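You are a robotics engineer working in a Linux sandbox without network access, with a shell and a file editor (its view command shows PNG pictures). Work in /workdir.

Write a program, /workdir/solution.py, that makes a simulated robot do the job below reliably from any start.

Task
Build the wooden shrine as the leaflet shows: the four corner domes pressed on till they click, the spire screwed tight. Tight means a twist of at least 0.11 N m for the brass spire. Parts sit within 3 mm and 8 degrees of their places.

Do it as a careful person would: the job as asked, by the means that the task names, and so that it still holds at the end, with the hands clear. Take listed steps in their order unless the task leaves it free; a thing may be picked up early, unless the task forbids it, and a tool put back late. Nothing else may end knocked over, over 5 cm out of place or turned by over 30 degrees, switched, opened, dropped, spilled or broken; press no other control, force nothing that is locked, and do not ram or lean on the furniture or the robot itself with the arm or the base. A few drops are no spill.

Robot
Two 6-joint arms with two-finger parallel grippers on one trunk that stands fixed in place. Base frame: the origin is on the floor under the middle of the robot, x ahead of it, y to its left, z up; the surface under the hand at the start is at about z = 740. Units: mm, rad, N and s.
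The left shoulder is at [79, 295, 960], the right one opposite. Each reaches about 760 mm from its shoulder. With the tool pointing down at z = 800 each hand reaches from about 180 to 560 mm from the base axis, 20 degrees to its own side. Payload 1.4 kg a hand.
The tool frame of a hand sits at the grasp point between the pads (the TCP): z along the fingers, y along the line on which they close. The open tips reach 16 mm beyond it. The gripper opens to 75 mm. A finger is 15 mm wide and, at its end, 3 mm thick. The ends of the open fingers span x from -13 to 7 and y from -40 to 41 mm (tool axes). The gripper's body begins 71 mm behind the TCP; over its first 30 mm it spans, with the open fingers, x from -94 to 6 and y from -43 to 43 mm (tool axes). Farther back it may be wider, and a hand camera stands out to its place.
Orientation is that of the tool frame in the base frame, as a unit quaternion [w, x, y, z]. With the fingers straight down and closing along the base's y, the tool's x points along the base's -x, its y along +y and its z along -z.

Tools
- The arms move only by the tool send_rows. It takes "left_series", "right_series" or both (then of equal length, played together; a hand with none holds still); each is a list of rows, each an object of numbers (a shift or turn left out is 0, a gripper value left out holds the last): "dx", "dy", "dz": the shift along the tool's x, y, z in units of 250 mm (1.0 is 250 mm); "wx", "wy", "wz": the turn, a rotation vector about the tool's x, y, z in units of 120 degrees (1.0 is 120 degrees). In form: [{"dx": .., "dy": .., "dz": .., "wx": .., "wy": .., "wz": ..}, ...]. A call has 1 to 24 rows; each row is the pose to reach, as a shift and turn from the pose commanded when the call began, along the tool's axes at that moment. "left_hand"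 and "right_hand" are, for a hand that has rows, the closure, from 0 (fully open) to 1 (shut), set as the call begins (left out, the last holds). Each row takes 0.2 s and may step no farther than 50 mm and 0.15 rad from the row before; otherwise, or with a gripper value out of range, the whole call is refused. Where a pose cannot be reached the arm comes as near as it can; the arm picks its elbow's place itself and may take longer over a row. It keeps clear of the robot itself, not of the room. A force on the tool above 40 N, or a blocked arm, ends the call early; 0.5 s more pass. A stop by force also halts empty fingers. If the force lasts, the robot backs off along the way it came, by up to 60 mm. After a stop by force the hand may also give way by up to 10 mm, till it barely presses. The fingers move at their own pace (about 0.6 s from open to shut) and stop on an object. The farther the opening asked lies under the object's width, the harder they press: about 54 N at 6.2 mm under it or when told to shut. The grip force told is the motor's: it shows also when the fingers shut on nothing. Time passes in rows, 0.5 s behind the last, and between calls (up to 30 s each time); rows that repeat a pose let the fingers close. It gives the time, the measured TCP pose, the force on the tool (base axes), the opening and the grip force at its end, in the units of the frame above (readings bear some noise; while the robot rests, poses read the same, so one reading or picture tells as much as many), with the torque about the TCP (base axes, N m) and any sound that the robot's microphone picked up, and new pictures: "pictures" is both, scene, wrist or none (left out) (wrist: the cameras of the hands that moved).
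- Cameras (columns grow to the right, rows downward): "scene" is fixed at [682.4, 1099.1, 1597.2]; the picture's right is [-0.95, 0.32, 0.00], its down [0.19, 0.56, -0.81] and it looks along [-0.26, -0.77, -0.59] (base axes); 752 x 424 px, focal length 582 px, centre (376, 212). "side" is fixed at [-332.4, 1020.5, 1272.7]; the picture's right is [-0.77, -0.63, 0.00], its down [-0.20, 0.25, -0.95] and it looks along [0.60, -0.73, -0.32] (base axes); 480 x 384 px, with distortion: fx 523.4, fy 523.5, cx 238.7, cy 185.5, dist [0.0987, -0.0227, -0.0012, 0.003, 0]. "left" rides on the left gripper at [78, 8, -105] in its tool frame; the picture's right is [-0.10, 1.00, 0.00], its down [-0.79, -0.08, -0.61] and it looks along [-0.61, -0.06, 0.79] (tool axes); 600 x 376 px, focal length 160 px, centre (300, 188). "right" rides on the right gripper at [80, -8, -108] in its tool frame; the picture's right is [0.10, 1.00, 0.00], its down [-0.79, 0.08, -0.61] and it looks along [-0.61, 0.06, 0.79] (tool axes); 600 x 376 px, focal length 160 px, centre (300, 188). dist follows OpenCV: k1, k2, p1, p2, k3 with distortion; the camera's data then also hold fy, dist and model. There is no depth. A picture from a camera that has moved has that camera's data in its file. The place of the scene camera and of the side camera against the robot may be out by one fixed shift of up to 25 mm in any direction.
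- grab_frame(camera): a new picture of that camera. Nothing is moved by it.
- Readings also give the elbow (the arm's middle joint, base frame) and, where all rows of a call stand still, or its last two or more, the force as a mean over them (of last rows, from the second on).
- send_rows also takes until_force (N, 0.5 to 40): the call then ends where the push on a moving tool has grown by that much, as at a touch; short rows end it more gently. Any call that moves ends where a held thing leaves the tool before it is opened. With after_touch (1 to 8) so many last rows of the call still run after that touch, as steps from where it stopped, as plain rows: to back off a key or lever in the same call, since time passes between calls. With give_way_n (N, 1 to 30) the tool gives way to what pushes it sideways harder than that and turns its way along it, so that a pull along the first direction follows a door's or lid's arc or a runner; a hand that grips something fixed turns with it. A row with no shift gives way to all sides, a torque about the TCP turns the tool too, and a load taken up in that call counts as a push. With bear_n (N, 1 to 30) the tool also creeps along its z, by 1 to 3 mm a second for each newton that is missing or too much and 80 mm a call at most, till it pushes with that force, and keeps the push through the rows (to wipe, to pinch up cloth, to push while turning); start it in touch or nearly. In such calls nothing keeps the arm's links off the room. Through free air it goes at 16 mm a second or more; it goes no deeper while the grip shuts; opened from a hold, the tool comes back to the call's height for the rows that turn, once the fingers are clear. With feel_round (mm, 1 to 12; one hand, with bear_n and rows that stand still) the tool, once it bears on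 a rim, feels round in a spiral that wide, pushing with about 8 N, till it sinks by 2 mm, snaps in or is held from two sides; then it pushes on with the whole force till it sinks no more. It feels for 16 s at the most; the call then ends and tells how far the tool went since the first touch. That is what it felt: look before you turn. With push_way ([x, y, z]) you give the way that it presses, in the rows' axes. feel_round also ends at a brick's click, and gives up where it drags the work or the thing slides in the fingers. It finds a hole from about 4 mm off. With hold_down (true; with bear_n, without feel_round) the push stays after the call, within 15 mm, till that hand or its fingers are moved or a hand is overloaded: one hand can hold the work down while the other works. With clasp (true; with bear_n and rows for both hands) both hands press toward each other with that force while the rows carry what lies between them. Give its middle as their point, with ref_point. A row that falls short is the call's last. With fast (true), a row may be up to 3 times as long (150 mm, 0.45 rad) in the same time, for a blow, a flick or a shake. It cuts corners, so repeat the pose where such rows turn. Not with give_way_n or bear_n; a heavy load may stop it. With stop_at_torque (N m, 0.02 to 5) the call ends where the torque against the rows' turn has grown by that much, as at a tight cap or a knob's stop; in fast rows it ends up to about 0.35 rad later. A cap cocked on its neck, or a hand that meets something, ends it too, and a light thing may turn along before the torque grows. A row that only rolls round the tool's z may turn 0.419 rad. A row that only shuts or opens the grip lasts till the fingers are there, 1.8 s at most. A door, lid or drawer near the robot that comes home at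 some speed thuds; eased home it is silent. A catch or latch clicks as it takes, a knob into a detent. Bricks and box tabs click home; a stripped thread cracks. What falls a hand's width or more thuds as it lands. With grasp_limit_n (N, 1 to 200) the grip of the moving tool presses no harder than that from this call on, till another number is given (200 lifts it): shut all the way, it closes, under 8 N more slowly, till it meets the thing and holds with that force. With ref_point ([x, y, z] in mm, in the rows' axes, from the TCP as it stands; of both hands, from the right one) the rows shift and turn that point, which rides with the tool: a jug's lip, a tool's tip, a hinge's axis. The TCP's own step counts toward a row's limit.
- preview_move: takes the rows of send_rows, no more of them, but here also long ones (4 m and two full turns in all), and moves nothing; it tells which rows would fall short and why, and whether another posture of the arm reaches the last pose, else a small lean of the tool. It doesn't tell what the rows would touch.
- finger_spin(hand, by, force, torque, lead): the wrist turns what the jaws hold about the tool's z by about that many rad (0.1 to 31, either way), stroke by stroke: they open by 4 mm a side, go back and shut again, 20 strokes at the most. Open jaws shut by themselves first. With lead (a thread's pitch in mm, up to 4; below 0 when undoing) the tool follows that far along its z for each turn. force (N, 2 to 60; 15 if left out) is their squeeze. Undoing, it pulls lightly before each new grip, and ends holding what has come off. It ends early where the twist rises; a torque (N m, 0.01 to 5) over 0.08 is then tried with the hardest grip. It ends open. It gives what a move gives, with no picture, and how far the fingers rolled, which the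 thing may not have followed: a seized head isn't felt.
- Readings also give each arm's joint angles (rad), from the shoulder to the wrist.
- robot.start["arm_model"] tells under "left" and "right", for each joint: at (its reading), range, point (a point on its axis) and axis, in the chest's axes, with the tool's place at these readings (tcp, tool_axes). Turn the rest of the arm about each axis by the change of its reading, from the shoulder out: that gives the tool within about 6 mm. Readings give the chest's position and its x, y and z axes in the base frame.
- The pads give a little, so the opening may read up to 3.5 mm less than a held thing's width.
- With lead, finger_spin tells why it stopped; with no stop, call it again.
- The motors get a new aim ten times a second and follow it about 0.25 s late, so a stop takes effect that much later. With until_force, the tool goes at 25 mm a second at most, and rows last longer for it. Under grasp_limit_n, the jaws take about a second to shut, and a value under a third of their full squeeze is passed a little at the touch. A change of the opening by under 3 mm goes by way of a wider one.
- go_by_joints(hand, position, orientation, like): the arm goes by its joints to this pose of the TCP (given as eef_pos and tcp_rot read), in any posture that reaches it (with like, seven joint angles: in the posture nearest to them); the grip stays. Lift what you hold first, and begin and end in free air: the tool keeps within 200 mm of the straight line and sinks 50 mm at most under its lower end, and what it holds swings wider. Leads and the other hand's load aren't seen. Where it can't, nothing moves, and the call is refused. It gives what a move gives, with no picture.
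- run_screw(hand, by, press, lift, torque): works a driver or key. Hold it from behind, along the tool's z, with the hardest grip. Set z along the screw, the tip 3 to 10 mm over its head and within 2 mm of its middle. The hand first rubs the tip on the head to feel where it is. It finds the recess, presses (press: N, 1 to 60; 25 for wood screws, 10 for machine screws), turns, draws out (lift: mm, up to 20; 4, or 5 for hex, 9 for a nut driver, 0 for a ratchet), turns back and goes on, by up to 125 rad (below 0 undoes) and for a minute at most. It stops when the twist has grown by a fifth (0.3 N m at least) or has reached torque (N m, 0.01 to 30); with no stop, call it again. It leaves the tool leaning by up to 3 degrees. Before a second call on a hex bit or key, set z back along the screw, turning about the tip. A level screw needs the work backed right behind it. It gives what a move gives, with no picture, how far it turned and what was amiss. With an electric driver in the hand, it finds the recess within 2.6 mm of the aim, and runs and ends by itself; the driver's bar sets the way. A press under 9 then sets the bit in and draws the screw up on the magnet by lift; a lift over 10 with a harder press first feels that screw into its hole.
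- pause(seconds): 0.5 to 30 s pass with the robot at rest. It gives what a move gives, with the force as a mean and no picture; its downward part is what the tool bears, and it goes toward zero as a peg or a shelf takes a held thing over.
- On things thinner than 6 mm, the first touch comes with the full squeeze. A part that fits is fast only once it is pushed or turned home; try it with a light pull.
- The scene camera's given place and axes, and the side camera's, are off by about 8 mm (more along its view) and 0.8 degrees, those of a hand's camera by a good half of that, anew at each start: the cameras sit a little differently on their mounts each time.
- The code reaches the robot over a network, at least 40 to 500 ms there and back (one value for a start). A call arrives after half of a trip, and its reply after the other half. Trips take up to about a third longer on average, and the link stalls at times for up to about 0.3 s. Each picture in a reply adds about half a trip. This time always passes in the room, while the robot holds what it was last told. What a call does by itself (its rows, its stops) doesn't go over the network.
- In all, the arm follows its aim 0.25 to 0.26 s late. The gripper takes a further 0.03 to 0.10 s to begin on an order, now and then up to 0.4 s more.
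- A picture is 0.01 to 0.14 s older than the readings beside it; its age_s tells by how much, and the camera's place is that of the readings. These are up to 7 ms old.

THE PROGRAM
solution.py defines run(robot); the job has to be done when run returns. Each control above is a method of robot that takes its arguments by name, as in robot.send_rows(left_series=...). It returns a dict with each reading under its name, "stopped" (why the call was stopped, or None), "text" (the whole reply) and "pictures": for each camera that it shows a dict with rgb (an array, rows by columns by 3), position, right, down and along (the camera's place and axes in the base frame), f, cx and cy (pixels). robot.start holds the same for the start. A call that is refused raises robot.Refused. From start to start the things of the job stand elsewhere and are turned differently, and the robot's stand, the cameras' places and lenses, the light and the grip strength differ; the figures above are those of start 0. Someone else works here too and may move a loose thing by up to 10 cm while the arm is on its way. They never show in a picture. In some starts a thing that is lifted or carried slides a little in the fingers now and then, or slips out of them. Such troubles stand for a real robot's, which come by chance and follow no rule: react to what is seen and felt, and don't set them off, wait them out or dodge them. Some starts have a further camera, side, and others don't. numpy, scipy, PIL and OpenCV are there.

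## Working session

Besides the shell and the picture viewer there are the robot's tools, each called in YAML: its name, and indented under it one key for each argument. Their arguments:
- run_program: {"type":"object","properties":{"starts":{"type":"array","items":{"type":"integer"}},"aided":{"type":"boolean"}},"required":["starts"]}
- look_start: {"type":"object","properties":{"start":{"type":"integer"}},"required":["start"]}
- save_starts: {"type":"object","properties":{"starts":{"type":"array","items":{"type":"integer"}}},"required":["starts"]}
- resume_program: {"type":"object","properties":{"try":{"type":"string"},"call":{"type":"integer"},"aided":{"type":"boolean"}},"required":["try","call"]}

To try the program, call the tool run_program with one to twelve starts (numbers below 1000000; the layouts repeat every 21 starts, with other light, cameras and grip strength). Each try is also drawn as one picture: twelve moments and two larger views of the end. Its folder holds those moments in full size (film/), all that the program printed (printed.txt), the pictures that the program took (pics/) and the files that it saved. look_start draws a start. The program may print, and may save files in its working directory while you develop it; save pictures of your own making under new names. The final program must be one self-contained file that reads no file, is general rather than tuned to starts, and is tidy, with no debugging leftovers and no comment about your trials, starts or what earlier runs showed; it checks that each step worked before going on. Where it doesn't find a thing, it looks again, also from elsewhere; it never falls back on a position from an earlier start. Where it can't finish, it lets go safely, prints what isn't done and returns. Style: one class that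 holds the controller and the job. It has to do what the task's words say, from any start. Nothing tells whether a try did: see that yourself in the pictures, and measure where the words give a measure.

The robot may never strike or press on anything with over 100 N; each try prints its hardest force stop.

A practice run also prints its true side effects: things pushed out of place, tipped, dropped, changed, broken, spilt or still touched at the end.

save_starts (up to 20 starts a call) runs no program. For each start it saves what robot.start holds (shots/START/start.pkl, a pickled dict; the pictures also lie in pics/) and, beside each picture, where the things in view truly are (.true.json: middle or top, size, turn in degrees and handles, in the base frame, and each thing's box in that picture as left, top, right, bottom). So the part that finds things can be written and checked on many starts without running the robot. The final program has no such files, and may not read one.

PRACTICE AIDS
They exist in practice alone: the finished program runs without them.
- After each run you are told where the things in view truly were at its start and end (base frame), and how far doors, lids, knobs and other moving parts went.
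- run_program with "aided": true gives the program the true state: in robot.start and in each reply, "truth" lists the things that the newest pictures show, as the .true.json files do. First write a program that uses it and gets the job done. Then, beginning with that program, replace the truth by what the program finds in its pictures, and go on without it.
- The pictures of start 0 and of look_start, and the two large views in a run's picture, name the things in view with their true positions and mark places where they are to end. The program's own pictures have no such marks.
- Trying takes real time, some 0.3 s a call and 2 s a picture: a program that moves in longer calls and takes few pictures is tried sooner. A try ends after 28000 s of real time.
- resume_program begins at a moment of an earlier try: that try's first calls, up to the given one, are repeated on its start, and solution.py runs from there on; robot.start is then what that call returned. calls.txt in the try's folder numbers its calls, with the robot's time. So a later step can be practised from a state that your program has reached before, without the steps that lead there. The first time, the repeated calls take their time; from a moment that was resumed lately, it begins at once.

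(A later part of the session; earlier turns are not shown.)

```bash
cd /workdir/dev; wc src/*.py; cat src/a_geometry.py src/b_parts.py
```

```text
  264  1469 10808 src/a_geometry.py
  125  1218  7833 src/b_parts.py
  194  1441 11299 src/c_vision.py
  431  2658 23606 src/d_core.py
  217  1477 12545 src/e_find.py
   72   515  4580 src/f_plan.py
  176  1001  8744 src/g_handle.py
   97   486  4679 src/h_job.py
 1576 10265 84094 total
"""Builds the wooden shrine with two soft arms and their hand cameras.

The outlines of the known parts are fitted to each picture. One Kalman filter keeps the poses of
the parts together with the errors of the arms, so every look also calibrates the robot. A planner
picks the hand, the grasp and any stops on the way for each part, and every step is checked.
Units are mm, rad and N. A part's origin is the middle of its foot, and its x points to the back.
"""
from contextlib import suppress
from itertools import product
from types import SimpleNamespace

import cv2
import numpy as np
from scipy.sparse.csgraph import dijkstra
from scipy.spatial.transform import Rotation

X, Y, Z = np.eye(3)
DEG = np.pi / 180


def record(**fields):
    """A bundle of named values that equals only itself."""
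    return SimpleNamespace(identity=object(), **fields)


# Rigid motions. Most of these also work on stacks.

def norm(v):
    return np.linalg.norm(v, axis=-1)


def unit(v):
    return v / np.maximum(norm(v), 1e-9)[..., None]


def ramp(value, zero, one):
    return np.clip((value - zero) / (one - zero), 0, 1)


def pose(shift=(0, 0, 0), spin=(0, 0, 0)):
    shift, spin = np.broadcast_arrays(np.asarray(shift, float), np.asarray(spin, float))
    matrix = np.zeros(shift.shape[:-1] + (4, 4))
    turn = Rotation.from_rotvec(spin.reshape(-1, 3).copy()).as_matrix()
    matrix[..., :3, :3] = turn.reshape(shift.shape + (3,))
    matrix[..., :3, 3] = shift
    matrix[..., 3, 3] = 1
    return matrix


def about(axis, angle):
    return pose(spin=np.multiply.outer(angle, axis))


def twist(matrix):
    return np.r_[matrix[:3, 3], Rotation.from_matrix(matrix[:3, :3]).as_rotvec()]


def inverse(matrix):
    return np.linalg.inv(matrix)


def between(start, end, shift, spin):
    """Poses on the straight way after one pose up to another, so many mm and rad apart at most."""
    way = twist(inverse(start) @ end)
    count = int(max(norm(way[:3]) / shift, norm(way[3:]) / spin)) + 1
    shares = np.arange(1, count + 1)[:, None] / count
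    return start @ pose(way[:3] * shares, way[3:] * shares)


def moved(matrix, points):
    """The points under each of the given poses."""
    points = np.asarray(points, float)
    flat = points.reshape(-1, 3) @ matrix[..., :3, :3].swapaxes(-1, -2) + matrix[..., None, :3, 3]
    return flat.reshape(matrix.shape[:-2] + points.shape)


def adjoint(matrix):
    """Carries a small motion (shift, spin) from a frame into that frame's parent."""
    result = np.zeros((6, 6))
    result[:3, :3] = result[3:, 3:] = matrix[:3, :3]
    result[:3, 3:] = np.cross(matrix[:3, 3], matrix[:3, :3].T).T
    return result


DOWN = about(Y, np.pi)


# Shapes: unions of convex slabs, each spanned between two rings of points.

GROUND, DARK, LIGHT, BRASS, RED, PAPER, HOLE, GRIPPER = range(8)


def rect(z, half_x, half_y, x=0, y=0):
    return np.array([[x + a * half_x, y + b * half_y, z] for a, b in ((1, 1), (-1, 1), (-1, -1), (1, -1))], float)


def circle(z, radius, x=0, y=0):
    angle = np.arange(16) * np.pi / 8
    return np.c_[np.cos(angle), np.sin(angle), 0 * angle] * radius * 1.006 + [x, y, z]


def loft(material, *rings):
    return [(material, a, b) for a, b in zip(rings, rings[1:])]


def box(material, bottom, top, *outline):
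    return loft(material, rect(bottom, *outline), rect(top, *outline))


def lathe(material, *profile):
    return loft(material, *[circle(z, radius) for z, radius in profile])


def tapered(*profile):
    return loft(BRASS, *[rect(z, half, half) for z, half in profile])


def corners(slabs):
    return np.array([np.r_[a, b] for _, a, b in slabs])


def side_normals(a, b):
    normals = unit(np.cross(np.roll(b, -1, 0) - a, b - np.roll(a, -1, 0)))
    middle = (a + b).mean(0) / 2
    up = unit(np.cross(a[1] - a[0], a[2] - a[1]))
    return normals * np.sign(((a - middle) * normals).sum(1))[:, None], up * np.sign(up @ (middle - a[0]))


def solid(slabs):
    """A shape that rays can be cast at."""
    planes = []
    for _, a, b in slabs:
        sides, up = side_normals(a, b)
        faces = np.r_[np.c_[sides, (sides * a).sum(1)], [np.r_[-up, -up @ a[0]], np.r_[up, up @ b[0]]]]
        planes.append(np.resize(faces, (18, 4)))
    hulls = [np.r_[a, b] for _, a, b in slabs]
    points = np.concatenate(hulls)
    middle = (points.min(0) + points.max(0)) / 2
    return record(planes=np.array(planes), hulls=hulls, materials=np.array([slab[0] for slab in slabs]),
                  centres=np.array([hull.mean(0) for hull in hulls]), points=points,
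                  radii=np.array([norm(hull - hull.mean(0)).max() for hull in hulls]),
                  middle=middle, radius=norm(points - middle).max())


def shape(slabs, holes=(), spacing=2.5):
    """A solid with samples along all edges that can show as its outline or as the rim of a hole."""
    samples = []

    def edge(start, end, first, second, material):
        length = norm(end - start)
        count = max(1, round(length / spacing))
        if length > 0.8:
            for share in (np.arange(count) + 0.5) / count:
                samples.append([*(start + (end - start) * share), *((end - start) / count), *first, *second, material])

    for material, a, b in slabs:
        sides, up = side_normals(a, b)
        for i in range(len(a)):
            edge(a[i - 1], a[i], sides[i - 1], -up, material)
            edge(b[i - 1], b[i], sides[i - 1], up, material)
            edge(a[i], b[i], sides[i], sides[i - 1], material)
    for ring in holes:
        for start, end in zip(ring, np.roll(ring, -1, 0)):
            edge(start, end, Z, unit(np.cross(end - start, Z)), HOLE)
    samples = np.array(samples)
    result = solid(slabs)
    result.edges = record(point=samples[:, :3], run=samples[:, 3:6], first=samples[:, 6:9],
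                          second=samples[:, 9:12], material=samples[:, 12].astype(int))
    return result


def cast(bodies, origin, rays):
    """Distance along unit rays to the nearest of some (solid, pose) pairs, and the material met."""
    distance, material = np.full(len(rays), np.inf), np.full(len(rays), GROUND)
    for body, place in bodies:
        start, ways = (origin - place[:3, 3]) @ place[:3, :3], rays @ place[:3, :3]
        offsets = body.centres - start
        ray, slab = np.nonzero((offsets ** 2).sum(1) - (ways @ offsets.T) ** 2 < body.radii ** 2)
        if len(ray):
            slope = np.einsum('nmi,ni->nm', body.planes[slab, :, :3], ways[ray])
            slope[np.abs(slope) < 1e-9] = 1e-9
            crossing = (body.planes[..., 3] - body.planes[..., :3] @ start)[slab] / slope
            enter = np.where(slope < 0, crossing, -np.inf).max(1)
            leave = np.where(slope > 0, crossing, np.inf).min(1)
            hits = np.nonzero((enter > 0) & (enter < np.minimum(leave, distance[ray])))[0]
            hits = hits[np.argsort(-enter[hits])]
            distance[ray[hits]], material[ray[hits]] = enter[hits], body.materials[slab[hits]]
    return distance, material


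def gaps(movers, blocks, limit):
    """For each set of moving blocks, its least distance to the fixed ones (by separating axes)."""
    result = np.full(len(movers), float(limit))
    low, high = movers.min(2)[:, :, None], movers.max(2)[:, :, None]
    near = ((low < blocks.max(1) + limit) & (high > blocks.min(1) - limit)).all(-1)
    case, mover, block = np.nonzero(near)
    first, second = np.triu_indices(12, 1)
    for start in range(0, len(case), 1000):
        chunk = slice(start, start + 1000)
        a, b = movers[case[chunk], mover[chunk]], blocks[block[chunk]]
        runs = np.concatenate([c[:, [1, 3, 4, 5, 6, 7]] - c[:, [0, 0, 0, 1, 2, 3]] for c in (a, b)], 1)
        axes = unit(np.cross(runs[:, first], runs[:, second]) + 1e-6).swapaxes(1, 2)
        a, b = a @ axes, b @ axes
        np.minimum.at(result, case[chunk], np.maximum(a.min(1) - b.max(1), b.min(1) - a.max(1)).max(1))
    return result


# The arm as built. Poses are taken from its shoulder, angles in the order of its six joints.

LINKS = np.array([[0, 0, 0], [20, 0, 0], [0, 0, 264], [245, 0, 60], [0, 0, -74], [0, 0, 0]], float)
AXES = np.array([Z, Y, Y, Y, X, Z])
FLANGE = pose((-44, 0, -166.3)) @ DOWN
LIMITS = np.array([[-2.0, -1.0, -1.17, -3.106, -1.535, -2.059], [2.0, 2.059, 1.483, -0.035, 1.535, 2.059]])
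LINK_WEIGHTS = np.array([0, 14.4, 9.6, 4.6, 3.9, 6.9])
LINK_MIDDLES = np.array([[0, 0, 0], [0, 0, 132], [122, 0, 30], [50, 0, -59], [0, 0, 0], [-10, 0, -65]], float)
PAD, EYE = np.array([1.0, 0, 10]), np.array([79, 0, -106])
FOREARM = corners(box(GRIPPER, 25, 95, 125, 38, 155))
WRIST = corners(box(GRIPPER, -105, 30, 62, 36, 28))
RAIL = box(GRIPPER, -88, -58, 51, 46, -44)
PALM = (box(GRIPPER, -101, -70, 50, 43, -44) + box(GRIPPER, -200, -101, 33, 33, -44)
        + box(GRIPPER, -128, -108, 42, 8, 30) + box(GRIPPER, -132, -98, 17, 22, 85))


def fingers(opening):
    def ring(z, back, thickness, side):
        return rect(z, (7 - back) / 2, thickness / 2, (7 + back) / 2, side * (opening + thickness) / 2)

    return [slab for side in (1, -1) for slab in loft(
        GRIPPER, ring(16, -3, 3, side), ring(-31, -51, 17.5, side))
        + loft(GRIPPER, ring(-31, -90, 17.5, side), ring(-70, -92, 33, side))]


def link_frames(angles):
    frames = [np.eye(4)]
    for i in range(6):
        frames.append(frames[-1] @ pose(LINKS[i], np.multiply.outer(angles[..., i], AXES[i])))
    return frames[1:] + [frames[-1] @ FLANGE]


def joint_angles(tool):
    """Inverse kinematics. A pose out of reach gives an elbow angle beyond its limit."""
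    wrist = tool @ inverse(FLANGE)
    swing = np.arctan2(wrist[..., 1, 3], wrist[..., 0, 3])
    wrist = about(Z, -swing) @ wrist
    pitch = np.arctan2(wrist[..., 0, 2], wrist[..., 2, 2])
    out = wrist[..., 0, 3] - LINKS[1, 0] - LINKS[4, 2] * np.sin(pitch)
    up = wrist[..., 2, 3] - LINKS[4, 2] * np.cos(pitch)
    upper, fore = norm(LINKS[2:4])
    bend = np.arccos(np.clip((out ** 2 + up ** 2 - upper ** 2 - fore ** 2) / (2 * upper * fore), -1, 0.989))
    shoulder = np.arctan2(out, up) - np.arctan2(fore * np.sin(bend), upper + fore * np.cos(bend))
    elbow = bend - np.arctan2(LINKS[3, 0], LINKS[3, 2])
    return np.stack([swing, shoulder, elbow, pitch - shoulder - elbow, np.arcsin(np.clip(-wrist[..., 1, 2], -1, 1)),
                     np.arctan2(wrist[..., 1, 0], wrist[..., 1, 1])], -1)


def joint_room(angles):
    return np.minimum((angles - LIMITS[0]) * [1, 1, 0.6, 1, 1, 1], LIMITS[1] - angles).min(-1)


def gravity_torques(angles):
    frames = link_frames(angles)[:6]
    middles = np.array([moved(frame, middle) for frame, middle in zip(frames, LINK_MIDDLES)])
    return np.array([frame[:3, :3] @ AXES[i] @ np.cross(Z, LINK_WEIGHTS[i:] @ (middles[i:] - frame[:3, 3]))
                     for i, frame in enumerate(frames)]) / 1000


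# The kit.

TABLE = 740
BOARD_HALF, BOARD_HEIGHT = np.array([160, 400]), 9
TABLE_REACH = np.array([[-220, -605], [420, 590]])
ROOM = corners(box(GROUND, -60, 0, 450, 900, 230, 280) + box(GROUND, -60, 900, 900, 50, 0, -660))
UNSEEN_ROOM = corners(box(GROUND, 0, 2000, 900, 50, 0, -610) + box(GROUND, 0, 1030, 100, 900, 760))
BENCH = corners(box(GROUND, 800, 890, 150, 490) + box(GROUND, 890, 1700, 45, 45))
ROUND = 24


def kind(name, material, body, blocks, symmetry=1, pinches=(), rests=()):
    """A sort of part. A pinch is (point, widths along x and y, cost); a rest is a way that can point down."""
    grasps = []
    for point, widths, cost in pinches:
        for step, lean in product(range(0, ROUND, 1 if symmetry == ROUND else 6), range(-180, 180, 10)):
            width = widths[step % 12 != 6]
            if width:
                hold = pose(point, Z * step * 15 * DEG) @ about(Y, -lean * DEG) @ DOWN @ pose(-PAD)
                spots = moved(inverse(hold), corners(blocks)) - EYE
                unseen = 12 * max((spots[..., 0] / spots[..., 2].clip(1)).max() - 0.05, 0) + 3 * ramp(norm(spots).min(), 85, 50)
                least = step % (ROUND // symmetry)
                family = (*moved(about(Z, (least - step) * 15 * DEG), point).round().astype(int), least, lean)
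                grasps.append((hold, width, cost + min(unseen, 6) * (body.radius < 100), family))
    if grasps and symmetry < ROUND:
        hands = {width: corners(PALM + fingers(width + 4)) for width in {grasp[1] for grasp in grasps}}
        room = gaps(np.array([moved(hold, hands[width]) for hold, width, _, _ in grasps]), corners(blocks), 2)
        grasps = [grasp for grasp, gap in zip(grasps, room) if gap > 1]
    holds, widths, costs, families = zip(*grasps) if grasps else ((), (), (), ())
    poses, feet = [], body.points if rests else corners(blocks)
    for down in (-Z, *rests):
        rest = pose(spin=Rotation.align_vectors([-Z], [down])[0].as_rotvec())
        poses.append(pose(-np.r_[moved(rest, body.middle)[:2], moved(rest, feet)[..., 2].min()]) @ rest)
    return record(name=name, material=material, shape=body, blocks=corners(blocks), symmetry=symmetry, rests=poses,
                  holds=np.array(holds), widths=np.array(widths), costs=np.array(costs, float),
                  families=np.unique(families, axis=0, return_inverse=True)[1].ravel())


def by_family(sort, costs):
    """The least cost in each family of holds, which are the same but for the part's symmetry."""
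    order = np.argsort(sort.families)
    return np.minimum.reduceat(costs[..., order], np.unique(sort.families[order], return_index=True)[1], -1)


def turned_kind(name, profile, pinch_height, rests):
    radius = max(r for _, r in profile)
    blocks = tapered((0, radius), (pinch_height + 6, radius), profile[-1])
    return kind(name, BRASS, shape(lathe(BRASS, *profile), spacing=2), blocks,
                ROUND, [(Z * pinch_height, (2 * radius, 2 * radius), 0)], rests)


def plate_kind(name, half, height, spots):
    slabs = box(LIGHT, 0, height, 3, half)
    return kind(name, LIGHT, shape(slabs), slabs, 2, [((0, y, z), (6, 0), cost) for y, z, cost in spots], [X])


def tier_kind(name, a, b):
    body = shape(box(DARK, 0, 12, a - 1.4, b - 1.4) + box(DARK, 12, 13, a, b)
                 + loft(DARK, rect(13, a, b), rect(20, a - 6.2, b - 8.3)), [rect(20, 6.4, 6.4)], 2)
    pinches = [(Z * 12, (2 * a, 2 * b * (b < 33)), 0)] + [((0, y, 12), (2 * a, 0), 1) for y in (b / 2, -b / 2)]
    return kind(name, DARK, body, box(DARK, 0, 20, a, b), 2, pinches, [Z])


POSTS = [(63, 58), (63, -58), (-31, 58), (-31, -58)]
RACKS = box(LIGHT, 9, 22, 13, 100, -30, -245.5) + box(LIGHT, 9, 22, 13, 112, 45, -245.5) \
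    + box(LIGHT, 9, 25, 16, 96, 125, -295.5)
BOARD_SLABS = RACKS + box(GROUND, 0, BOARD_HEIGHT, *BOARD_HALF)
SHEET = loft(PAPER, rect(0, 1, 210), rect(262, 1, 210, 152))
ROOF_SLABS = box(LIGHT, 0, 12, 67, 78) + box(DARK, 12, 70, 6, 6)

BOARD = kind('board', LIGHT, shape(RACKS, spacing=4), BOARD_SLABS)
LEAFLET = kind('leaflet', PAPER, shape(SHEET, spacing=8), SHEET + box(PAPER, 0, 40, 80, 200, 110))
PLINTH = kind(
    'plinth', DARK,
    shape(box(DARK, 13, 34, 83.8, 81.8) + box(DARK, 9, 13, 88.6, 86.6),
          [rect(34, 6.7, 6.7, *post) for post in POSTS] + [rect(34, 3.3, 45.4, 63), rect(34, 20.5, 25.5, 18)]
          + [ring for y in (58, -58) for ring in (rect(34, 33.4, 3.3, 16, y), circle(34, 9.5, -66, y))], 3.5),
    box(DARK, 0, 13, 89, 87) + box(DARK, 13, 26, 84, 82) + box(DARK, 26, 34, 40, 82, -44) + box(DARK, 26, 34, 22, 82, 62)
    + box(DARK, 26, 34, 22, 28, 18, 53.7) + box(DARK, 26, 34, 22, 28, 18, -53.7),
    1, [((18, y, 35.5), (0, 56), 0) for y in (53.7, -53.7)] + [((61.5, 0, 35.5), (45, 0), 0)])
ROOF = kind(
    'roof', LIGHT,
    shape(ROOF_SLABS + lathe(BRASS, (70, 2.5), (84, 2.5)),
          [circle(12, 4.5, x - 16, y) for x, y in POSTS] + [rect(12, 2.75, 29.4, -54)], 3),
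    ROOF_SLABS + box(BRASS, 70, 84, 3, 3), 1, [(Z * 42, (12, 12), 0), (Z * 58, (12, 12), 0.2)])
PILLAR = kind(
    'pillar', DARK,
    shape(box(DARK, 0, 12, 6.3, 6.3) + box(DARK, 12, 35, 11, 11) + box(DARK, 117.3, 127.3, 11, 11)
          + lathe(DARK, (35, 8.5), (41.5, 7.1), (48, 8.9), (101, 6.8), (104, 8.8), (108.6, 6.9), (117.3, 10.2))
          + lathe(BRASS, (127.3, 4), (148, 4))),
    box(DARK, 0, 127, 11, 11) + box(BRASS, 127, 148, 4, 4), 4, [(Z * 124.5, (22, 22), 0)], [X])
SEAT = kind(
    'seat', RED,
    shape(box(BRASS, 0, 18.2, 20, 25) + loft(RED, rect(18.2, 18, 23), rect(23, 18, 23), rect(26, 14, 19))),
    box(RED, 0, 26, 20, 25), 2, [(Z * 18, (40, 50), 0)], [X, Y, Z])
CREST = kind(
    'crest', BRASS,
    shape(loft(BRASS, *[rect(z, 2.5, half) for z, half in ((0, 29), (13, 29), (24, 22), (32, 12), (35, 2))])),
    box(BRASS, 0, 35, 2.5, 29), 1, [(Z * 22, (5, 0), 0), ((0, 13, 19.5), (5, 0), 1), ((0, -13, 19.5), (5, 0), 1)], [X, -X])
SCREEN = plate_kind('back screen', 45, 112, [(y, z, abs(y) / 100) for y in (0, 32, -32) for z in (98, 82)])
RAILING = plate_kind('railing', 33, 48, [(0, 39, 0), (22, 39, 0.5), (-22, 39, 0.5)])
PLATES = SCREEN, RAILING, CREST
LAMP = turned_kind('lamp', [(0, 9), (8.2, 9), (11, 3.9), (17.2, 5.3), (23.6, 3.9), (28.2, 10.4), (36.5, 10.5)],
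                   30, [X - 0.04 * Z, Z])
DOME = turned_kind('dome', [(0, 10.8), (6, 10.8), (10.8, 11.7), (16.5, 10.4), (23, 2.5), (26, 2.9), (30.7, 0.3)],
                   12, [X - 0.08 * Z, X + 0.23 * Z, X + 0.68 * Z])
SPIRE = turned_kind('spire', [(0, 12), (2, 12), (5, 8), (9.8, 12.8), (19, 13), (26, 6.8), (27, 8.5), (31.5, 3.7),
                              (42, 0.5)], 13, [X - 0.06 * Z, X + 0.52 * Z])
TIERS = [tier_kind('large tier', 28.5, 40), tier_kind('middle tier', 23, 32), tier_kind('small tier', 17.5, 24)]

# The leaflet's steps: part, what it goes on, its place there, how deep it goes in, and its slot in the racks.
STEPS = (
    [(SEAT, PLINTH, pose((18, 0, 28)), 6, None), (SCREEN, PLINTH, pose((63, 0, 24)), 10, (45, -300, 12))]
    + [(RAILING, PLINTH, pose((16, y, 24), Z * np.pi / 2), 10, (-30, slot, 12)) for y, slot in ((58, -191), (-58, -299))]
    + [(LAMP, PLINTH, pose((-66, y, 27)), 7, None) for y in (58, -58)]
    + [(PILLAR, PLINTH, pose((x, y, 22)), 12, (125, -217 - 52 * i, 13)) for i, (x, y) in enumerate(POSTS)]
    + [(ROOF, PLINTH, pose((16, 0, 149)), 21, None)]
    + [(DOME, ROOF, pose((x - 16, y, 12)), 9, None) for x, y in POSTS]
    + [(tier, ROOF, pose(Z * z), 70 - z, None) for tier, z in zip(TIERS, (12, 32, 52))]
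    + [(SPIRE, ROOF, pose(Z * 75), 9, None), (CREST, ROOF, pose((-54, 0, 4)), 8, (45, -175, 14))])
STOCKED_RACKS = kind('board', LIGHT, shape(
    RACKS + [(material, *np.split(hull + slot, 2)) for sort, _, _, _, slot in STEPS if slot
             for material, hull in zip(sort.shape.materials, sort.shape.hulls)], spacing=6), BOARD_SLABS)
```

```bash
cd /workdir/dev; cat src/d_core.py
```

```text
# What the filter holds for an arm: each link's misplacement, the joints' sag and play, and the camera's mount.
LINK_ERRORS, SAG, BACKLASH, PLAY, MOUNT = slice(0, 36), slice(36, 42), slice(42, 48), slice(48, 54), slice(54, 60)
PLAY_SPREAD = np.array([0.12, 0.035, 0.035, 0.05, 0.05, 0.05]) * DEG
ARM_SPREAD = np.concatenate(
    [np.r_[10, 4, 4, DEG, DEG, DEG]]
    + [np.r_[1.2, 1.2, 1.2, (0.25 + axis * offset) * DEG] for axis, offset in zip(AXES[1:], (1, 1, 3, 3, 3))]
    + [np.array([0.01, 0.05, 0.05, 0.5, 0.8, 0.8]) * DEG, np.full(6, 0.08 * DEG), PLAY_SPREAD,
       np.r_[4, 4, 9, np.full(3, 0.45 * DEG)]])
ROW_KEYS, ROW_UNITS = ('dx', 'dy', 'dz', 'wx', 'wy', 'wz'), np.repeat([250, 120 * DEG], 3)
TRAIL = np.array([0.14, 0.3, 0.22, 0.18, 0.24, 0.2]) * DEG
STIFFNESS = np.array([80, 80, 80, 11, 11, 11]) * 1000.0
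STRETCHED = -0.82
TUCKED = np.array([0, -0.15, -0.05, -0.15, 0, 0])
STANDOFF = pose(-50 * Z)
JAW_ROOM = 12
ROOF_WEIGHT = 1.5
LEG_COST = 5


class ShrineBuilder:
    """The controller and the job. A step that goes wrong raises RuntimeError and is taken up again."""

    def __init__(self, robot):
        self.robot = robot
        self.things = []
        self.views = []
        self.sounds = []
        self.random = np.random.default_rng(0)
        self.arms = [self.new_arm('left', 1, 0), self.new_arm('right', -1, len(ARM_SPREAD))]
        self.plinth, self.board, self.leaflet = (self.new_thing(sort) for sort in (PLINTH, BOARD, LEAFLET))
        self.parts = [self.new_thing(step[0]) for step in STEPS]
        self.roof = next(part for part in self.parts if part.kind is ROOF)
        self.steps = [record(kind=sort, base=self.roof if base is ROOF else self.plinth, goal=goal, depth=depth,
                             rise=depth + (22 if sort in TIERS else 10), part=None, done=False)
                      for sort, base, goal, depth, _ in STEPS]
        self.covariance = np.diag(np.r_[ARM_SPREAD, ARM_SPREAD, np.ones(6 * len(self.things))] ** 2)
        self.unknown_height = 190
        self.read(robot.start)
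        for arm in self.arms:
            arm.aim = arm.reading
            arm.mount = inverse(arm.reading) @ picture_pose(robot.start['pictures'][arm.name])

    @staticmethod
    def new_arm(name, side, index):
        return record(name=name, side=side, index=index, shoulder=pose((60, 300 * side, 960)), held=None,
                      errors=np.zeros(len(ARM_SPREAD)), settled=np.zeros(6), trim=np.zeros(6), ground=None)

    def new_thing(self, sort):
        thing = record(index=2 * len(ARM_SPREAD) + 6 * len(self.things), kind=sort, parent=None, local=None,
                       failures=0, last_seen=None)
        self.things.append(thing)
        return thing

    # Where things are.

    def chain(self, arm, angles):
        """The true pose of the tool at these joint readings, and how it hangs on the filter's state."""
        torques = gravity_torques(angles)
        leaning = np.tanh(torques / 0.05)
        angles = angles + arm.errors[SAG] * torques + arm.errors[BACKLASH] * leaning + arm.errors[PLAY]
        errors = arm.errors[LINK_ERRORS].reshape(6, 6)
        frame, links = arm.shoulder, []
        for link, joint in zip(pose(LINKS + errors[:, :3], errors[:, 3:]), pose(spin=AXES * angles[:, None])):
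            links.append(adjoint(frame @ link))
            frame = frame @ link @ joint
        joints = np.transpose([link[:, 3:] @ axis for link, axis in zip(links, AXES)])
        slopes = np.zeros((6, len(self.covariance)))
        slopes[:, arm.index:arm.index + PLAY.stop] = np.hstack(links + [joints * torques, joints * leaning, joints])
        return frame @ FLANGE, slopes

    def tool(self, arm):
        return self.chain(arm, arm.angles)[0]

    def camera(self, arm, angles):
        place, slopes = self.chain(arm, angles)
        place = place @ arm.mount @ pose(*arm.errors[MOUNT].reshape(2, 3))
        slopes[:, arm.index:][:, MOUNT] = adjoint(place)
        return place, slopes

    def locate(self, thing):
        if thing is None:
            return np.eye(4), np.zeros((6, len(self.covariance)))
        if thing in self.arms:
            return self.chain(thing, thing.angles)
        place, slopes = self.locate(thing.parent)
        place = place @ thing.local
        slopes[:, thing.index:thing.index + 6] = adjoint(place)
        return place, slopes

    def place(self, thing):
        return self.locate(thing)[0]

    def middle(self, thing):
        return moved(self.place(thing), thing.kind.shape.middle)

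    def known(self):
        return [thing for thing in self.things if thing.local is not None]

    def assume(self, thing, parent, local, spread):
        """Starts the estimate of a thing afresh, as a pose on a hand, on another thing or in the room."""
        own = slice(thing.index, thing.index + 6)
        thing.parent, thing.local = parent, local
        self.covariance[own] = self.covariance[:, own] = 0
        self.covariance[own, own] = spread

    def doubt(self, thing, spread):
        own = slice(thing.index, thing.index + 6)
        self.covariance[own, own] += spread

    def leeway(self, thing):
        """The ways in which a thing may have moved unseen: by sliding in the fingers, by a nudge, or in its socket."""
        if thing.parent in self.arms:
            rock = 3 if thing.kind.symmetry == ROUND else 0.7
            return spread_about(inverse(thing.local) @ pose(PAD), (4, 0.4, 4), (rock, 6, rock))
        if thing in (self.plinth, self.board, self.roof):
            return level_spread(thing.kind.shape, self.place(thing), (5, 5, 0.5), (0.4, 0.4, 2.5))
        return spread_about(np.eye(4), 3.5, 5) if thing.parent is None else spread_about(np.eye(4), (0.6, 0.6, 2), 1.2)

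    def settle(self, arm, angles):
        """The joints' play is forgotten as the arm moves."""
        keep = np.exp(-norm(angles - arm.settled) / np.array([0.03, 0.15, 0.15, 0.15, 0.15, 0.15]))
        own = np.arange(arm.index + PLAY.start, arm.index + PLAY.stop)
        arm.settled = angles
        arm.errors[PLAY] *= keep
        self.covariance[own] *= keep[:, None]
        self.covariance[:, own] *= keep
        self.covariance[own, own] += (1 - keep ** 2) * PLAY_SPREAD ** 2

    def refresh(self, view):
        """Brings a view's camera pose and bodies up to what is known now."""
        self.settle(view.arm, view.angles)
        view.camera = self.camera(view.arm, view.angles)[0]
        view.bodies = {thing.index: (thing.kind.shape, self.place(thing)) for thing in self.known()}
        view.bodies[view.arm.index] = (view.hand, self.chain(view.arm, view.angles)[0])
        return view

    def track(self, view, thing, guess=None, needed=0):
        """Fits a thing in a view and feeds the filter. Gives the fit's score, or None if too little of it shows."""
        self.refresh(view)
        body = thing.kind.shape
        place, slopes = self.locate(thing)
        slopes = adjoint(inverse(place)) @ (slopes - self.camera(view.arm, view.angles)[1])
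        distance = norm(moved(place, body.middle) - view.camera[:3, 3])
        spread = slopes @ self.covariance @ slopes.T + spread_about(pose(body.middle), distance / 900, 0.12)
        start = place if guess is None else guess
        found = fit([view], body, start, spread, thing.index)
        if found.size < 25:
            return None
        if found.score < 0.6 or found.surprise > 20:
            leeway = self.leeway(thing)
            other = fit([view], body, start, spread + leeway, thing.index)
            if other.size > 25 and other.score > max(other.needed, found.score + (0.12 if found.surprise < 30 else -0.02)):
                self.doubt(thing, leeway)
                found, spread = other, spread + leeway
        if found.score > max(needed, found.needed):
            change = twist(inverse(place) @ found.place)
            left = inverse(inverse(spread) + found.information) + np.diag(np.repeat([1, 1e-5], 3)) * (0.04 * norm(change)) ** 2
            gain = self.covariance @ slopes.T @ inverse(spread)
            self.covariance -= gain @ (spread - left) @ gain.T
            self.covariance = (self.covariance + self.covariance.T) / 2
            change = gain @ change
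            for arm in self.arms:
                arm.errors += change[arm.index:arm.index + len(ARM_SPREAD)]
            for each in self.known():
                each.local = each.local @ pose(*change[each.index:each.index + 6].reshape(2, 3))
        return found.score

    def follow(self, view, thing):
        """Takes up the new place of a big thing if the view clearly shows that it has been shoved aside."""
        body = thing.kind.shape
        guess = max((sweep([view], body, thing.local @ about(Z, yaw * DEG), 105, thing.index) for yaw in (0, -12, 12)),
                    key=lambda trial: trial[0])[1]
        found = fit([view], body, guess, level_spread(body, guess, (10, 10, 2.5), (1, 1, 6)), thing.index)
        if found.score < 0.68 or found.size < 300 or found.surprise > 30:
            return None
        self.register(thing, found.place)
        return self.track(view, thing)

    # Looking.

    def snap(self, arm):
        """Takes a picture with a hand's camera. A stretched arm is first given time to come to rest."""
        if arm.angles[2] < STRETCHED - 0.04:
            self.send(arm, [arm.aim] * 8)
        picture = self.robot.grab_frame(camera=arm.name)['pictures'][arm.name]
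        self.note_reading(arm, picture_pose(picture) @ inverse(arm.mount))
        view = self.refresh(record(arm=arm, angles=arm.angles, rgb=np.asarray(picture['rgb']), focal=picture['f'],
                                   centre=np.array([picture['cx'], picture['cy']]) - 0.5,
                                   hand=solid(RAIL + fingers(arm.opening - 2) + fingers(arm.opening + 4))))
        pixels = np.mgrid[4:view.rgb.shape[1]:12, 4:view.rgb.shape[0]:12].reshape(2, -1).T
        rays, eye = sight_lines(view, pixels), view.camera[:3, 3]
        spots = eye + rays * (eye[2] - TABLE) / np.maximum(-rays[:, 2:], 1e-3)
        bare = np.isinf(cast(view.bodies.values(), eye, rays)[0]) & self.on_table(spots)
        if bare.sum() > 60 or arm.ground is None:
            colours = cv2.blur(view.rgb, (5, 5))[pixels[bare, 1], pixels[bare, 0]] + 1.0
            arm.ground = np.median(colours / colours[:, 1:2], 0)
        view.maps, view.sharpness = colour_maps(view.rgb, arm.ground), sharpness(view.rgb)
        return view

    def look(self, arm, *things):
        """Takes a picture, updates the big things and the given ones, and gives the scores of the latter."""
        view = self.snap(arm)
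        scores = {}
        for thing in (self.plinth, self.board, self.roof, *things):
            if thing.local is not None and thing.index not in scores:
                self.doubt(thing, self.leeway(thing) * (0.07 if thing in things else 0.02) ** 2)
                if thing in things or norm(self.middle(thing) - view.camera[:3, 3]) < 520:
                    score = self.track(view, thing)
                    if thing in (self.plinth, self.roof) and thing.parent is None and (score or 1) < 0.35:
                        score = self.follow(view, thing) or score
                    scores[thing.index] = score
        self.views = self.views[-45:] + [self.refresh(view)]
        return [scores[thing.index] for thing in things]

    def on_table(self, spots, margin=0):
        if self.board.local is None:
            return (np.abs(spots[..., :2] - [500, -50]) < [250, 480]).all(-1)
        spots = moved(inverse(self.board.local), spots)[..., :2]
        return ((spots > TABLE_REACH[0] + margin) & (spots < TABLE_REACH[1] - margin)).all(-1)

    def beyond_board(self, spots):
        return (np.abs(moved(inverse(self.board.local), spots)[..., :2]) - BOARD_HALF).max(-1)

    # Moving.

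    @staticmethod
    def note_reading(arm, reading):
        arm.reading = reading
        arm.angles = joint_angles(inverse(arm.shoulder) @ reading)

    def read(self, reply):
        for arm in self.arms:
            spin = Rotation.from_quat(np.roll(reply[arm.name + '_tcp_rot'], -1)).as_rotvec()
            self.note_reading(arm, pose(reply[arm.name + '_eef_pos'], spin))
            arm.opening = reply[arm.name + '_opening']
            arm.torque = np.array(reply[arm.name + '_torque'])
        self.sounds += [line for line in reply['text'].splitlines() if line.startswith('heard')]

    def order(self, control, **arguments):
        try:
            reply = control(**arguments)
        except self.robot.Refused as refusal:
            raise RuntimeError(f'a move was refused: {refusal}') from refusal
        self.read(reply)
        return reply

    def reset_aim(self, arm):
        """Makes the present pose the commanded one, from which the next rows count."""
        arm.aim, arm.trim = arm.reading, np.zeros(6)
        self.order(self.robot.go_by_joints, hand=arm.name, position=arm.aim[:3, 3].tolist(),
                   orientation=np.roll(Rotation.from_matrix(arm.aim[:3, :3]).as_quat(), 1).tolist())

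    def send(self, arm, aims, opening=None, **options):
        """Sends the arm through poses given as it reads them. Strides too long for a row are split."""
        if opening is not None:
            options[arm.name + '_hand'] = float(np.clip(1 - opening / 75, 0, 1))
        aims = np.concatenate([between(a, b, 48, 0.145) for a, b in zip([arm.aim, *aims], aims)])
        for start in range(0, len(aims), 24):
            chunk = aims[start:start + 24]
            rows = [dict(zip(ROW_KEYS, (twist(inverse(arm.aim) @ aim) / ROW_UNITS).tolist())) for aim in chunk]
            reply = self.order(self.robot.send_rows, **{arm.name + '_series': rows}, **options)
            arm.aim = arm.reading if reply['stopped'] else chunk[-1]
            if reply['stopped']:
                raise RuntimeError(reply['stopped'])
            if 'hand out of reach' in reply['text']:
                self.reset_aim(arm)
                raise RuntimeError('the arm falls short')

    def grip(self, arm, opening, force=200):
        self.send(arm, [arm.aim] * 2, opening, grasp_limit_n=force)

    def readings_for(self, arm, tool):
        """The pose that the arm reads when its tool truly is at the given one."""
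        reading = arm.shoulder @ link_frames(self.angles_for(arm, tool))[-1]
        for _ in range(3):
            reading = reading @ inverse(self.chain(arm, joint_angles(inverse(arm.shoulder) @ reading))[0]) @ tool
        return reading

    def guide(self, arm, tools, point, force):
        """Leads the tool through true poses while a point on it bears down with a force.

        Each joint's aim runs ahead by its friction, and by what the joint gives under the force.
        """
        angles = joint_angles(inverse(arm.shoulder) @ self.readings_for(arm, tools[-1]) @ inverse(tools[-1]) @ tools)
        frames = link_frames(angles[-1])
        push = Z * (force - ROOF_WEIGHT * (arm.held is self.roof))
        torques = [frame[:3, :3] @ axis @ np.cross(push, moved(frames[-1], point) - frame[:3, 3])
                   for frame, axis in zip(frames, AXES)]
        leads = [np.zeros(6)]
        for stride in np.diff(angles, axis=0, prepend=[arm.angles]):
            leads.append(np.clip(leads[-1] + 1.5 * stride, -TRAIL, TRAIL))
        self.send(arm, arm.shoulder @ link_frames(angles + leads[1:] + arm.trim + torques / STIFFNESS)[-1])
        return angles[-1] - arm.angles

    def glide(self, arm, tool, point=PAD, force=0, pace=12):
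        """Goes straight to a pose by so many mm a row, and gives by how much the joints fall short."""
        return self.guide(arm, between(self.tool(arm), tool, pace, 0.08), point, force)

    def steer(self, arm, tool, point=PAD, within=1.5, tries=3):
        """Goes to a pose through free air, and trims the joints' aims till a point on the tool is where it should be."""
        for _ in range(tries):
            miss = twist(pose(-point) @ inverse(self.tool(arm)) @ tool @ pose(point))
            if norm(tool[:3, :3] @ miss[:3] * [1, 1, 0.6]) < within and norm(miss[3:]) < 0.7 * within * DEG:
                break
            arm.trim = np.clip(arm.trim + 0.6 * self.glide(arm, tool, point), -2 * DEG, 2 * DEG)

    @staticmethod
    def rough_model(arm):
        """The shoulder's true pose and the offsets of the joints, which is all that planning needs."""
        errors = arm.errors[LINK_ERRORS].reshape(6, 6)
        return arm.shoulder @ pose(errors[0, :3], errors[0, 3:]), np.r_[0, (errors[1:, 3:] * AXES[1:]).sum(1)]

    def angles_for(self, arm, tools):
        shoulder, offsets = self.rough_model(arm)
        return joint_angles(inverse(shoulder) @ tools) - offsets

    def arm_blocks(self, arm, angles, opening):
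        """The blocks that the arm and its load fill, for each of some postures."""
        shoulder, offsets = self.rough_model(arm)
        frames = [shoulder @ frame for frame in link_frames(angles + offsets)]
        jaws = corners(fingers(0))
        apart = np.multiply.outer(np.broadcast_to(opening, len(angles)), Y / 2)
        blocks = [moved(frames[2], FOREARM), moved(frames[3], WRIST), moved(frames[6], corners(PALM)),
                  moved(frames[6] @ pose(apart), jaws[:2]), moved(frames[6] @ pose(-apart), jaws[2:])]
        if arm.held:
            blocks.append(moved(frames[6] @ arm.held.local, arm.held.kind.blocks))
        return np.concatenate(blocks, 1)

    def obstacles(self, *skipped):
        blocks = [BENCH] + [moved(self.place(thing), thing.kind.blocks) for thing in self.known()
                            if thing not in skipped and thing.parent not in self.arms]
        blocks.append(UNSEEN_ROOM if self.leaflet.local is None else moved(self.board.local, ROOM))
        if self.unknown_height:
            blocks.append(corners(box(GROUND, 0, TABLE + self.unknown_height, 400, 900, 600)))
        return np.concatenate(blocks)

    def route(self, arm, goal, opening):
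        """Postures that lead to the goal with room to spare, by way of raised or drawn-in ones if need be."""
        other = self.arms[arm is self.arms[0]]
        blocks = np.concatenate([self.obstacles(), self.arm_blocks(other, other.angles[None], other.opening)[0]])
        ends = np.array([arm.angles, goal])
        bodies = self.arm_blocks(arm, ends, opening)
        room = gaps(bodies, blocks, 40)
        checked = {}

        def free(a, b):
            key = a.tobytes() + b.tobytes()
            if key not in checked:
                path = self.arm_blocks(arm, np.linspace(a, b, int(np.abs(b - a).max() / 0.03) + 2), opening)
                away = [norm(path - body).max((1, 2)) for body in bodies]
                need = np.min([gap - 0.3 * abs(gap) - 1 + 0.12 * way for gap, way in zip(room, away)], 0)
                checked[key] = (gaps(path, blocks, 25) >= np.minimum(need, 22)).all()
            return checked[key]

        def stops(angles, extra):
            tucked = np.r_[angles[0], TUCKED[1:5], angles[5]]
            raised = joint_angles(pose(np.outer([30, 70, 120, 180], Z)) @ link_frames(angles)[-1])
            options = [angles, *raised[joint_room(raised) > 0.05]]
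            options += [start + (tucked - start) * share for start in options[::2] for share in (0.2, 0.5, 1, 1.3)]
            options += [angles - lift * np.eye(6)[1] for lift in (0.15, 0.35)]
            return options + list(angles + self.random.normal([0, -0.2, 0, 0, 0, 0], 0.15, (extra, 6)))

        for extra in (0, 40):
            paths = [np.array([ends[0], a, b, ends[1]]) for a, b in product(*[stops(end, extra) for end in ends])]
            for path in sorted(paths, key=lambda path: norm(np.diff(path, axis=0) * [2, 2, 2, 1, 1, 1]).sum()):
                if joint_room(path[1:]).min() > -0.01 and free(*path[:2]) and free(*path[2:]) and free(*path[1:3]):
                    return path
        raise RuntimeError('no free way for the arm')

    def swing(self, arm, goal, opening=None):
        path = self.route(arm, goal, max(arm.opening, opening or 0))
        if norm(arm.aim[:3, 3] - arm.reading[:3, 3]) < 25:
            path[0] = joint_angles(inverse(arm.shoulder) @ arm.aim)
        fine = np.concatenate([np.linspace(a, b, 200) for a, b in zip(path, path[1:])])
        tools = link_frames(fine)[-1]
        ways = inverse(tools[:-1]) @ tools[1:]
        rows = np.maximum(norm(ways[:, :3, 3]) / 45, Rotation.from_matrix(ways[:, :3, :3]).magnitude() / 0.135)
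        rows /= np.minimum(0.3 + 0.6 * np.minimum(np.cumsum(rows), rows.sum() - np.cumsum(rows)), 1)
        clock = np.r_[0, np.cumsum(rows)]
        ticks = np.linspace(0, clock[-1], int(clock[-1]) + 2)[1:]
        angles = np.transpose([np.interp(ticks, clock, joint) for joint in fine.T])
        arm.trim = np.zeros(6)
        self.send(arm, arm.shoulder @ link_frames(angles)[-1], opening)

    def park(self, arm):
        rest = TUCKED + [0.3 * arm.side, 0, 0, 0, 0, 0]
        if norm(arm.angles - rest) > 0.1:
            self.swing(arm, rest)

    def within_reach(self, arm, tool):
        """The pose itself, or else the same with the least lean about the pads that the arm can reach."""
        pad = moved(tool, PAD)
        axis = unit(np.cross(pad - arm.shoulder[:3, 3], Z))
        tools = pose(pad, np.outer(np.arange(20) * DEG, axis)) @ pose(-pad) @ tool
        return tools[np.minimum(joint_room(self.angles_for(arm, tools)), 0.05).argmax()]

    def travel(self, arm, tool, opening=None):
        self.park(self.arms[arm is self.arms[0]])
        self.swing(arm, joint_angles(inverse(arm.shoulder) @ self.readings_for(arm, self.within_reach(arm, tool))), opening)

    def face(self, point, distance, way, thing=None, only=None, roll=None):
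        """Brings a free hand's camera to where it sees a point, as nearly from the given way as it can."""
        sight = np.array([-0.17, 0, 0.985])
        yaws, leans, reaches = np.array(list(product(range(-180, 180, 15), range(-10, 80, 10), (1, 1.2, 1.5, 2, 2.5)))).T
        turns = pose(point, np.outer(yaws * DEG, Z)) @ about(Y, -leans * DEG) @ DOWN
        bodies = [(each.kind.shape, self.place(each)) for each in self.known() if each is not thing]
        back = -turns[:, :3, :3] @ sight
        hidden = sum(np.isfinite(cast(bodies, point + shift, back)[0]) for shift in 10 * np.array([X, Y, -X, -Y]))
        options = []
        for arm in [only] if only else [arm for arm in self.arms if not arm.held]:
            tools = turns @ pose(-arm.mount[:3, 3] - np.outer(reaches * distance, sight))
            angles = self.angles_for(arm, tools)
            costs = 3 * norm(back - unit(np.asarray(way))) + 3 * reaches + 0.7 * hidden + 0.25 * norm(angles - arm.angles)
            costs += 0 if roll is None else 2 * np.abs(angles[:, 5] - roll)
            best = np.argsort(costs)
            best = best[(joint_room(angles[best]) > 0.1) & (angles[best, 2] > STRETCHED)][:400]
            if len(best):
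                clear = gaps(self.arm_blocks(arm, angles[best], 75), self.obstacles(), 30) > 20
                options += [(costs[i], arm, tools[i]) for i in best[clear][:9:4]]
        for _, arm, tool in sorted(options, key=lambda option: option[0]):
            with suppress(RuntimeError):
                self.travel(arm, tool, 75)
                return arm
        return None

    def inspect(self, point, distance, way, *things):
        """Looks at a point from another place, if there is one to look from."""
        arm = self.face(point, distance, way, *things[:1])
        return self.look(arm, *things) if arm else [None] * len(things)
```

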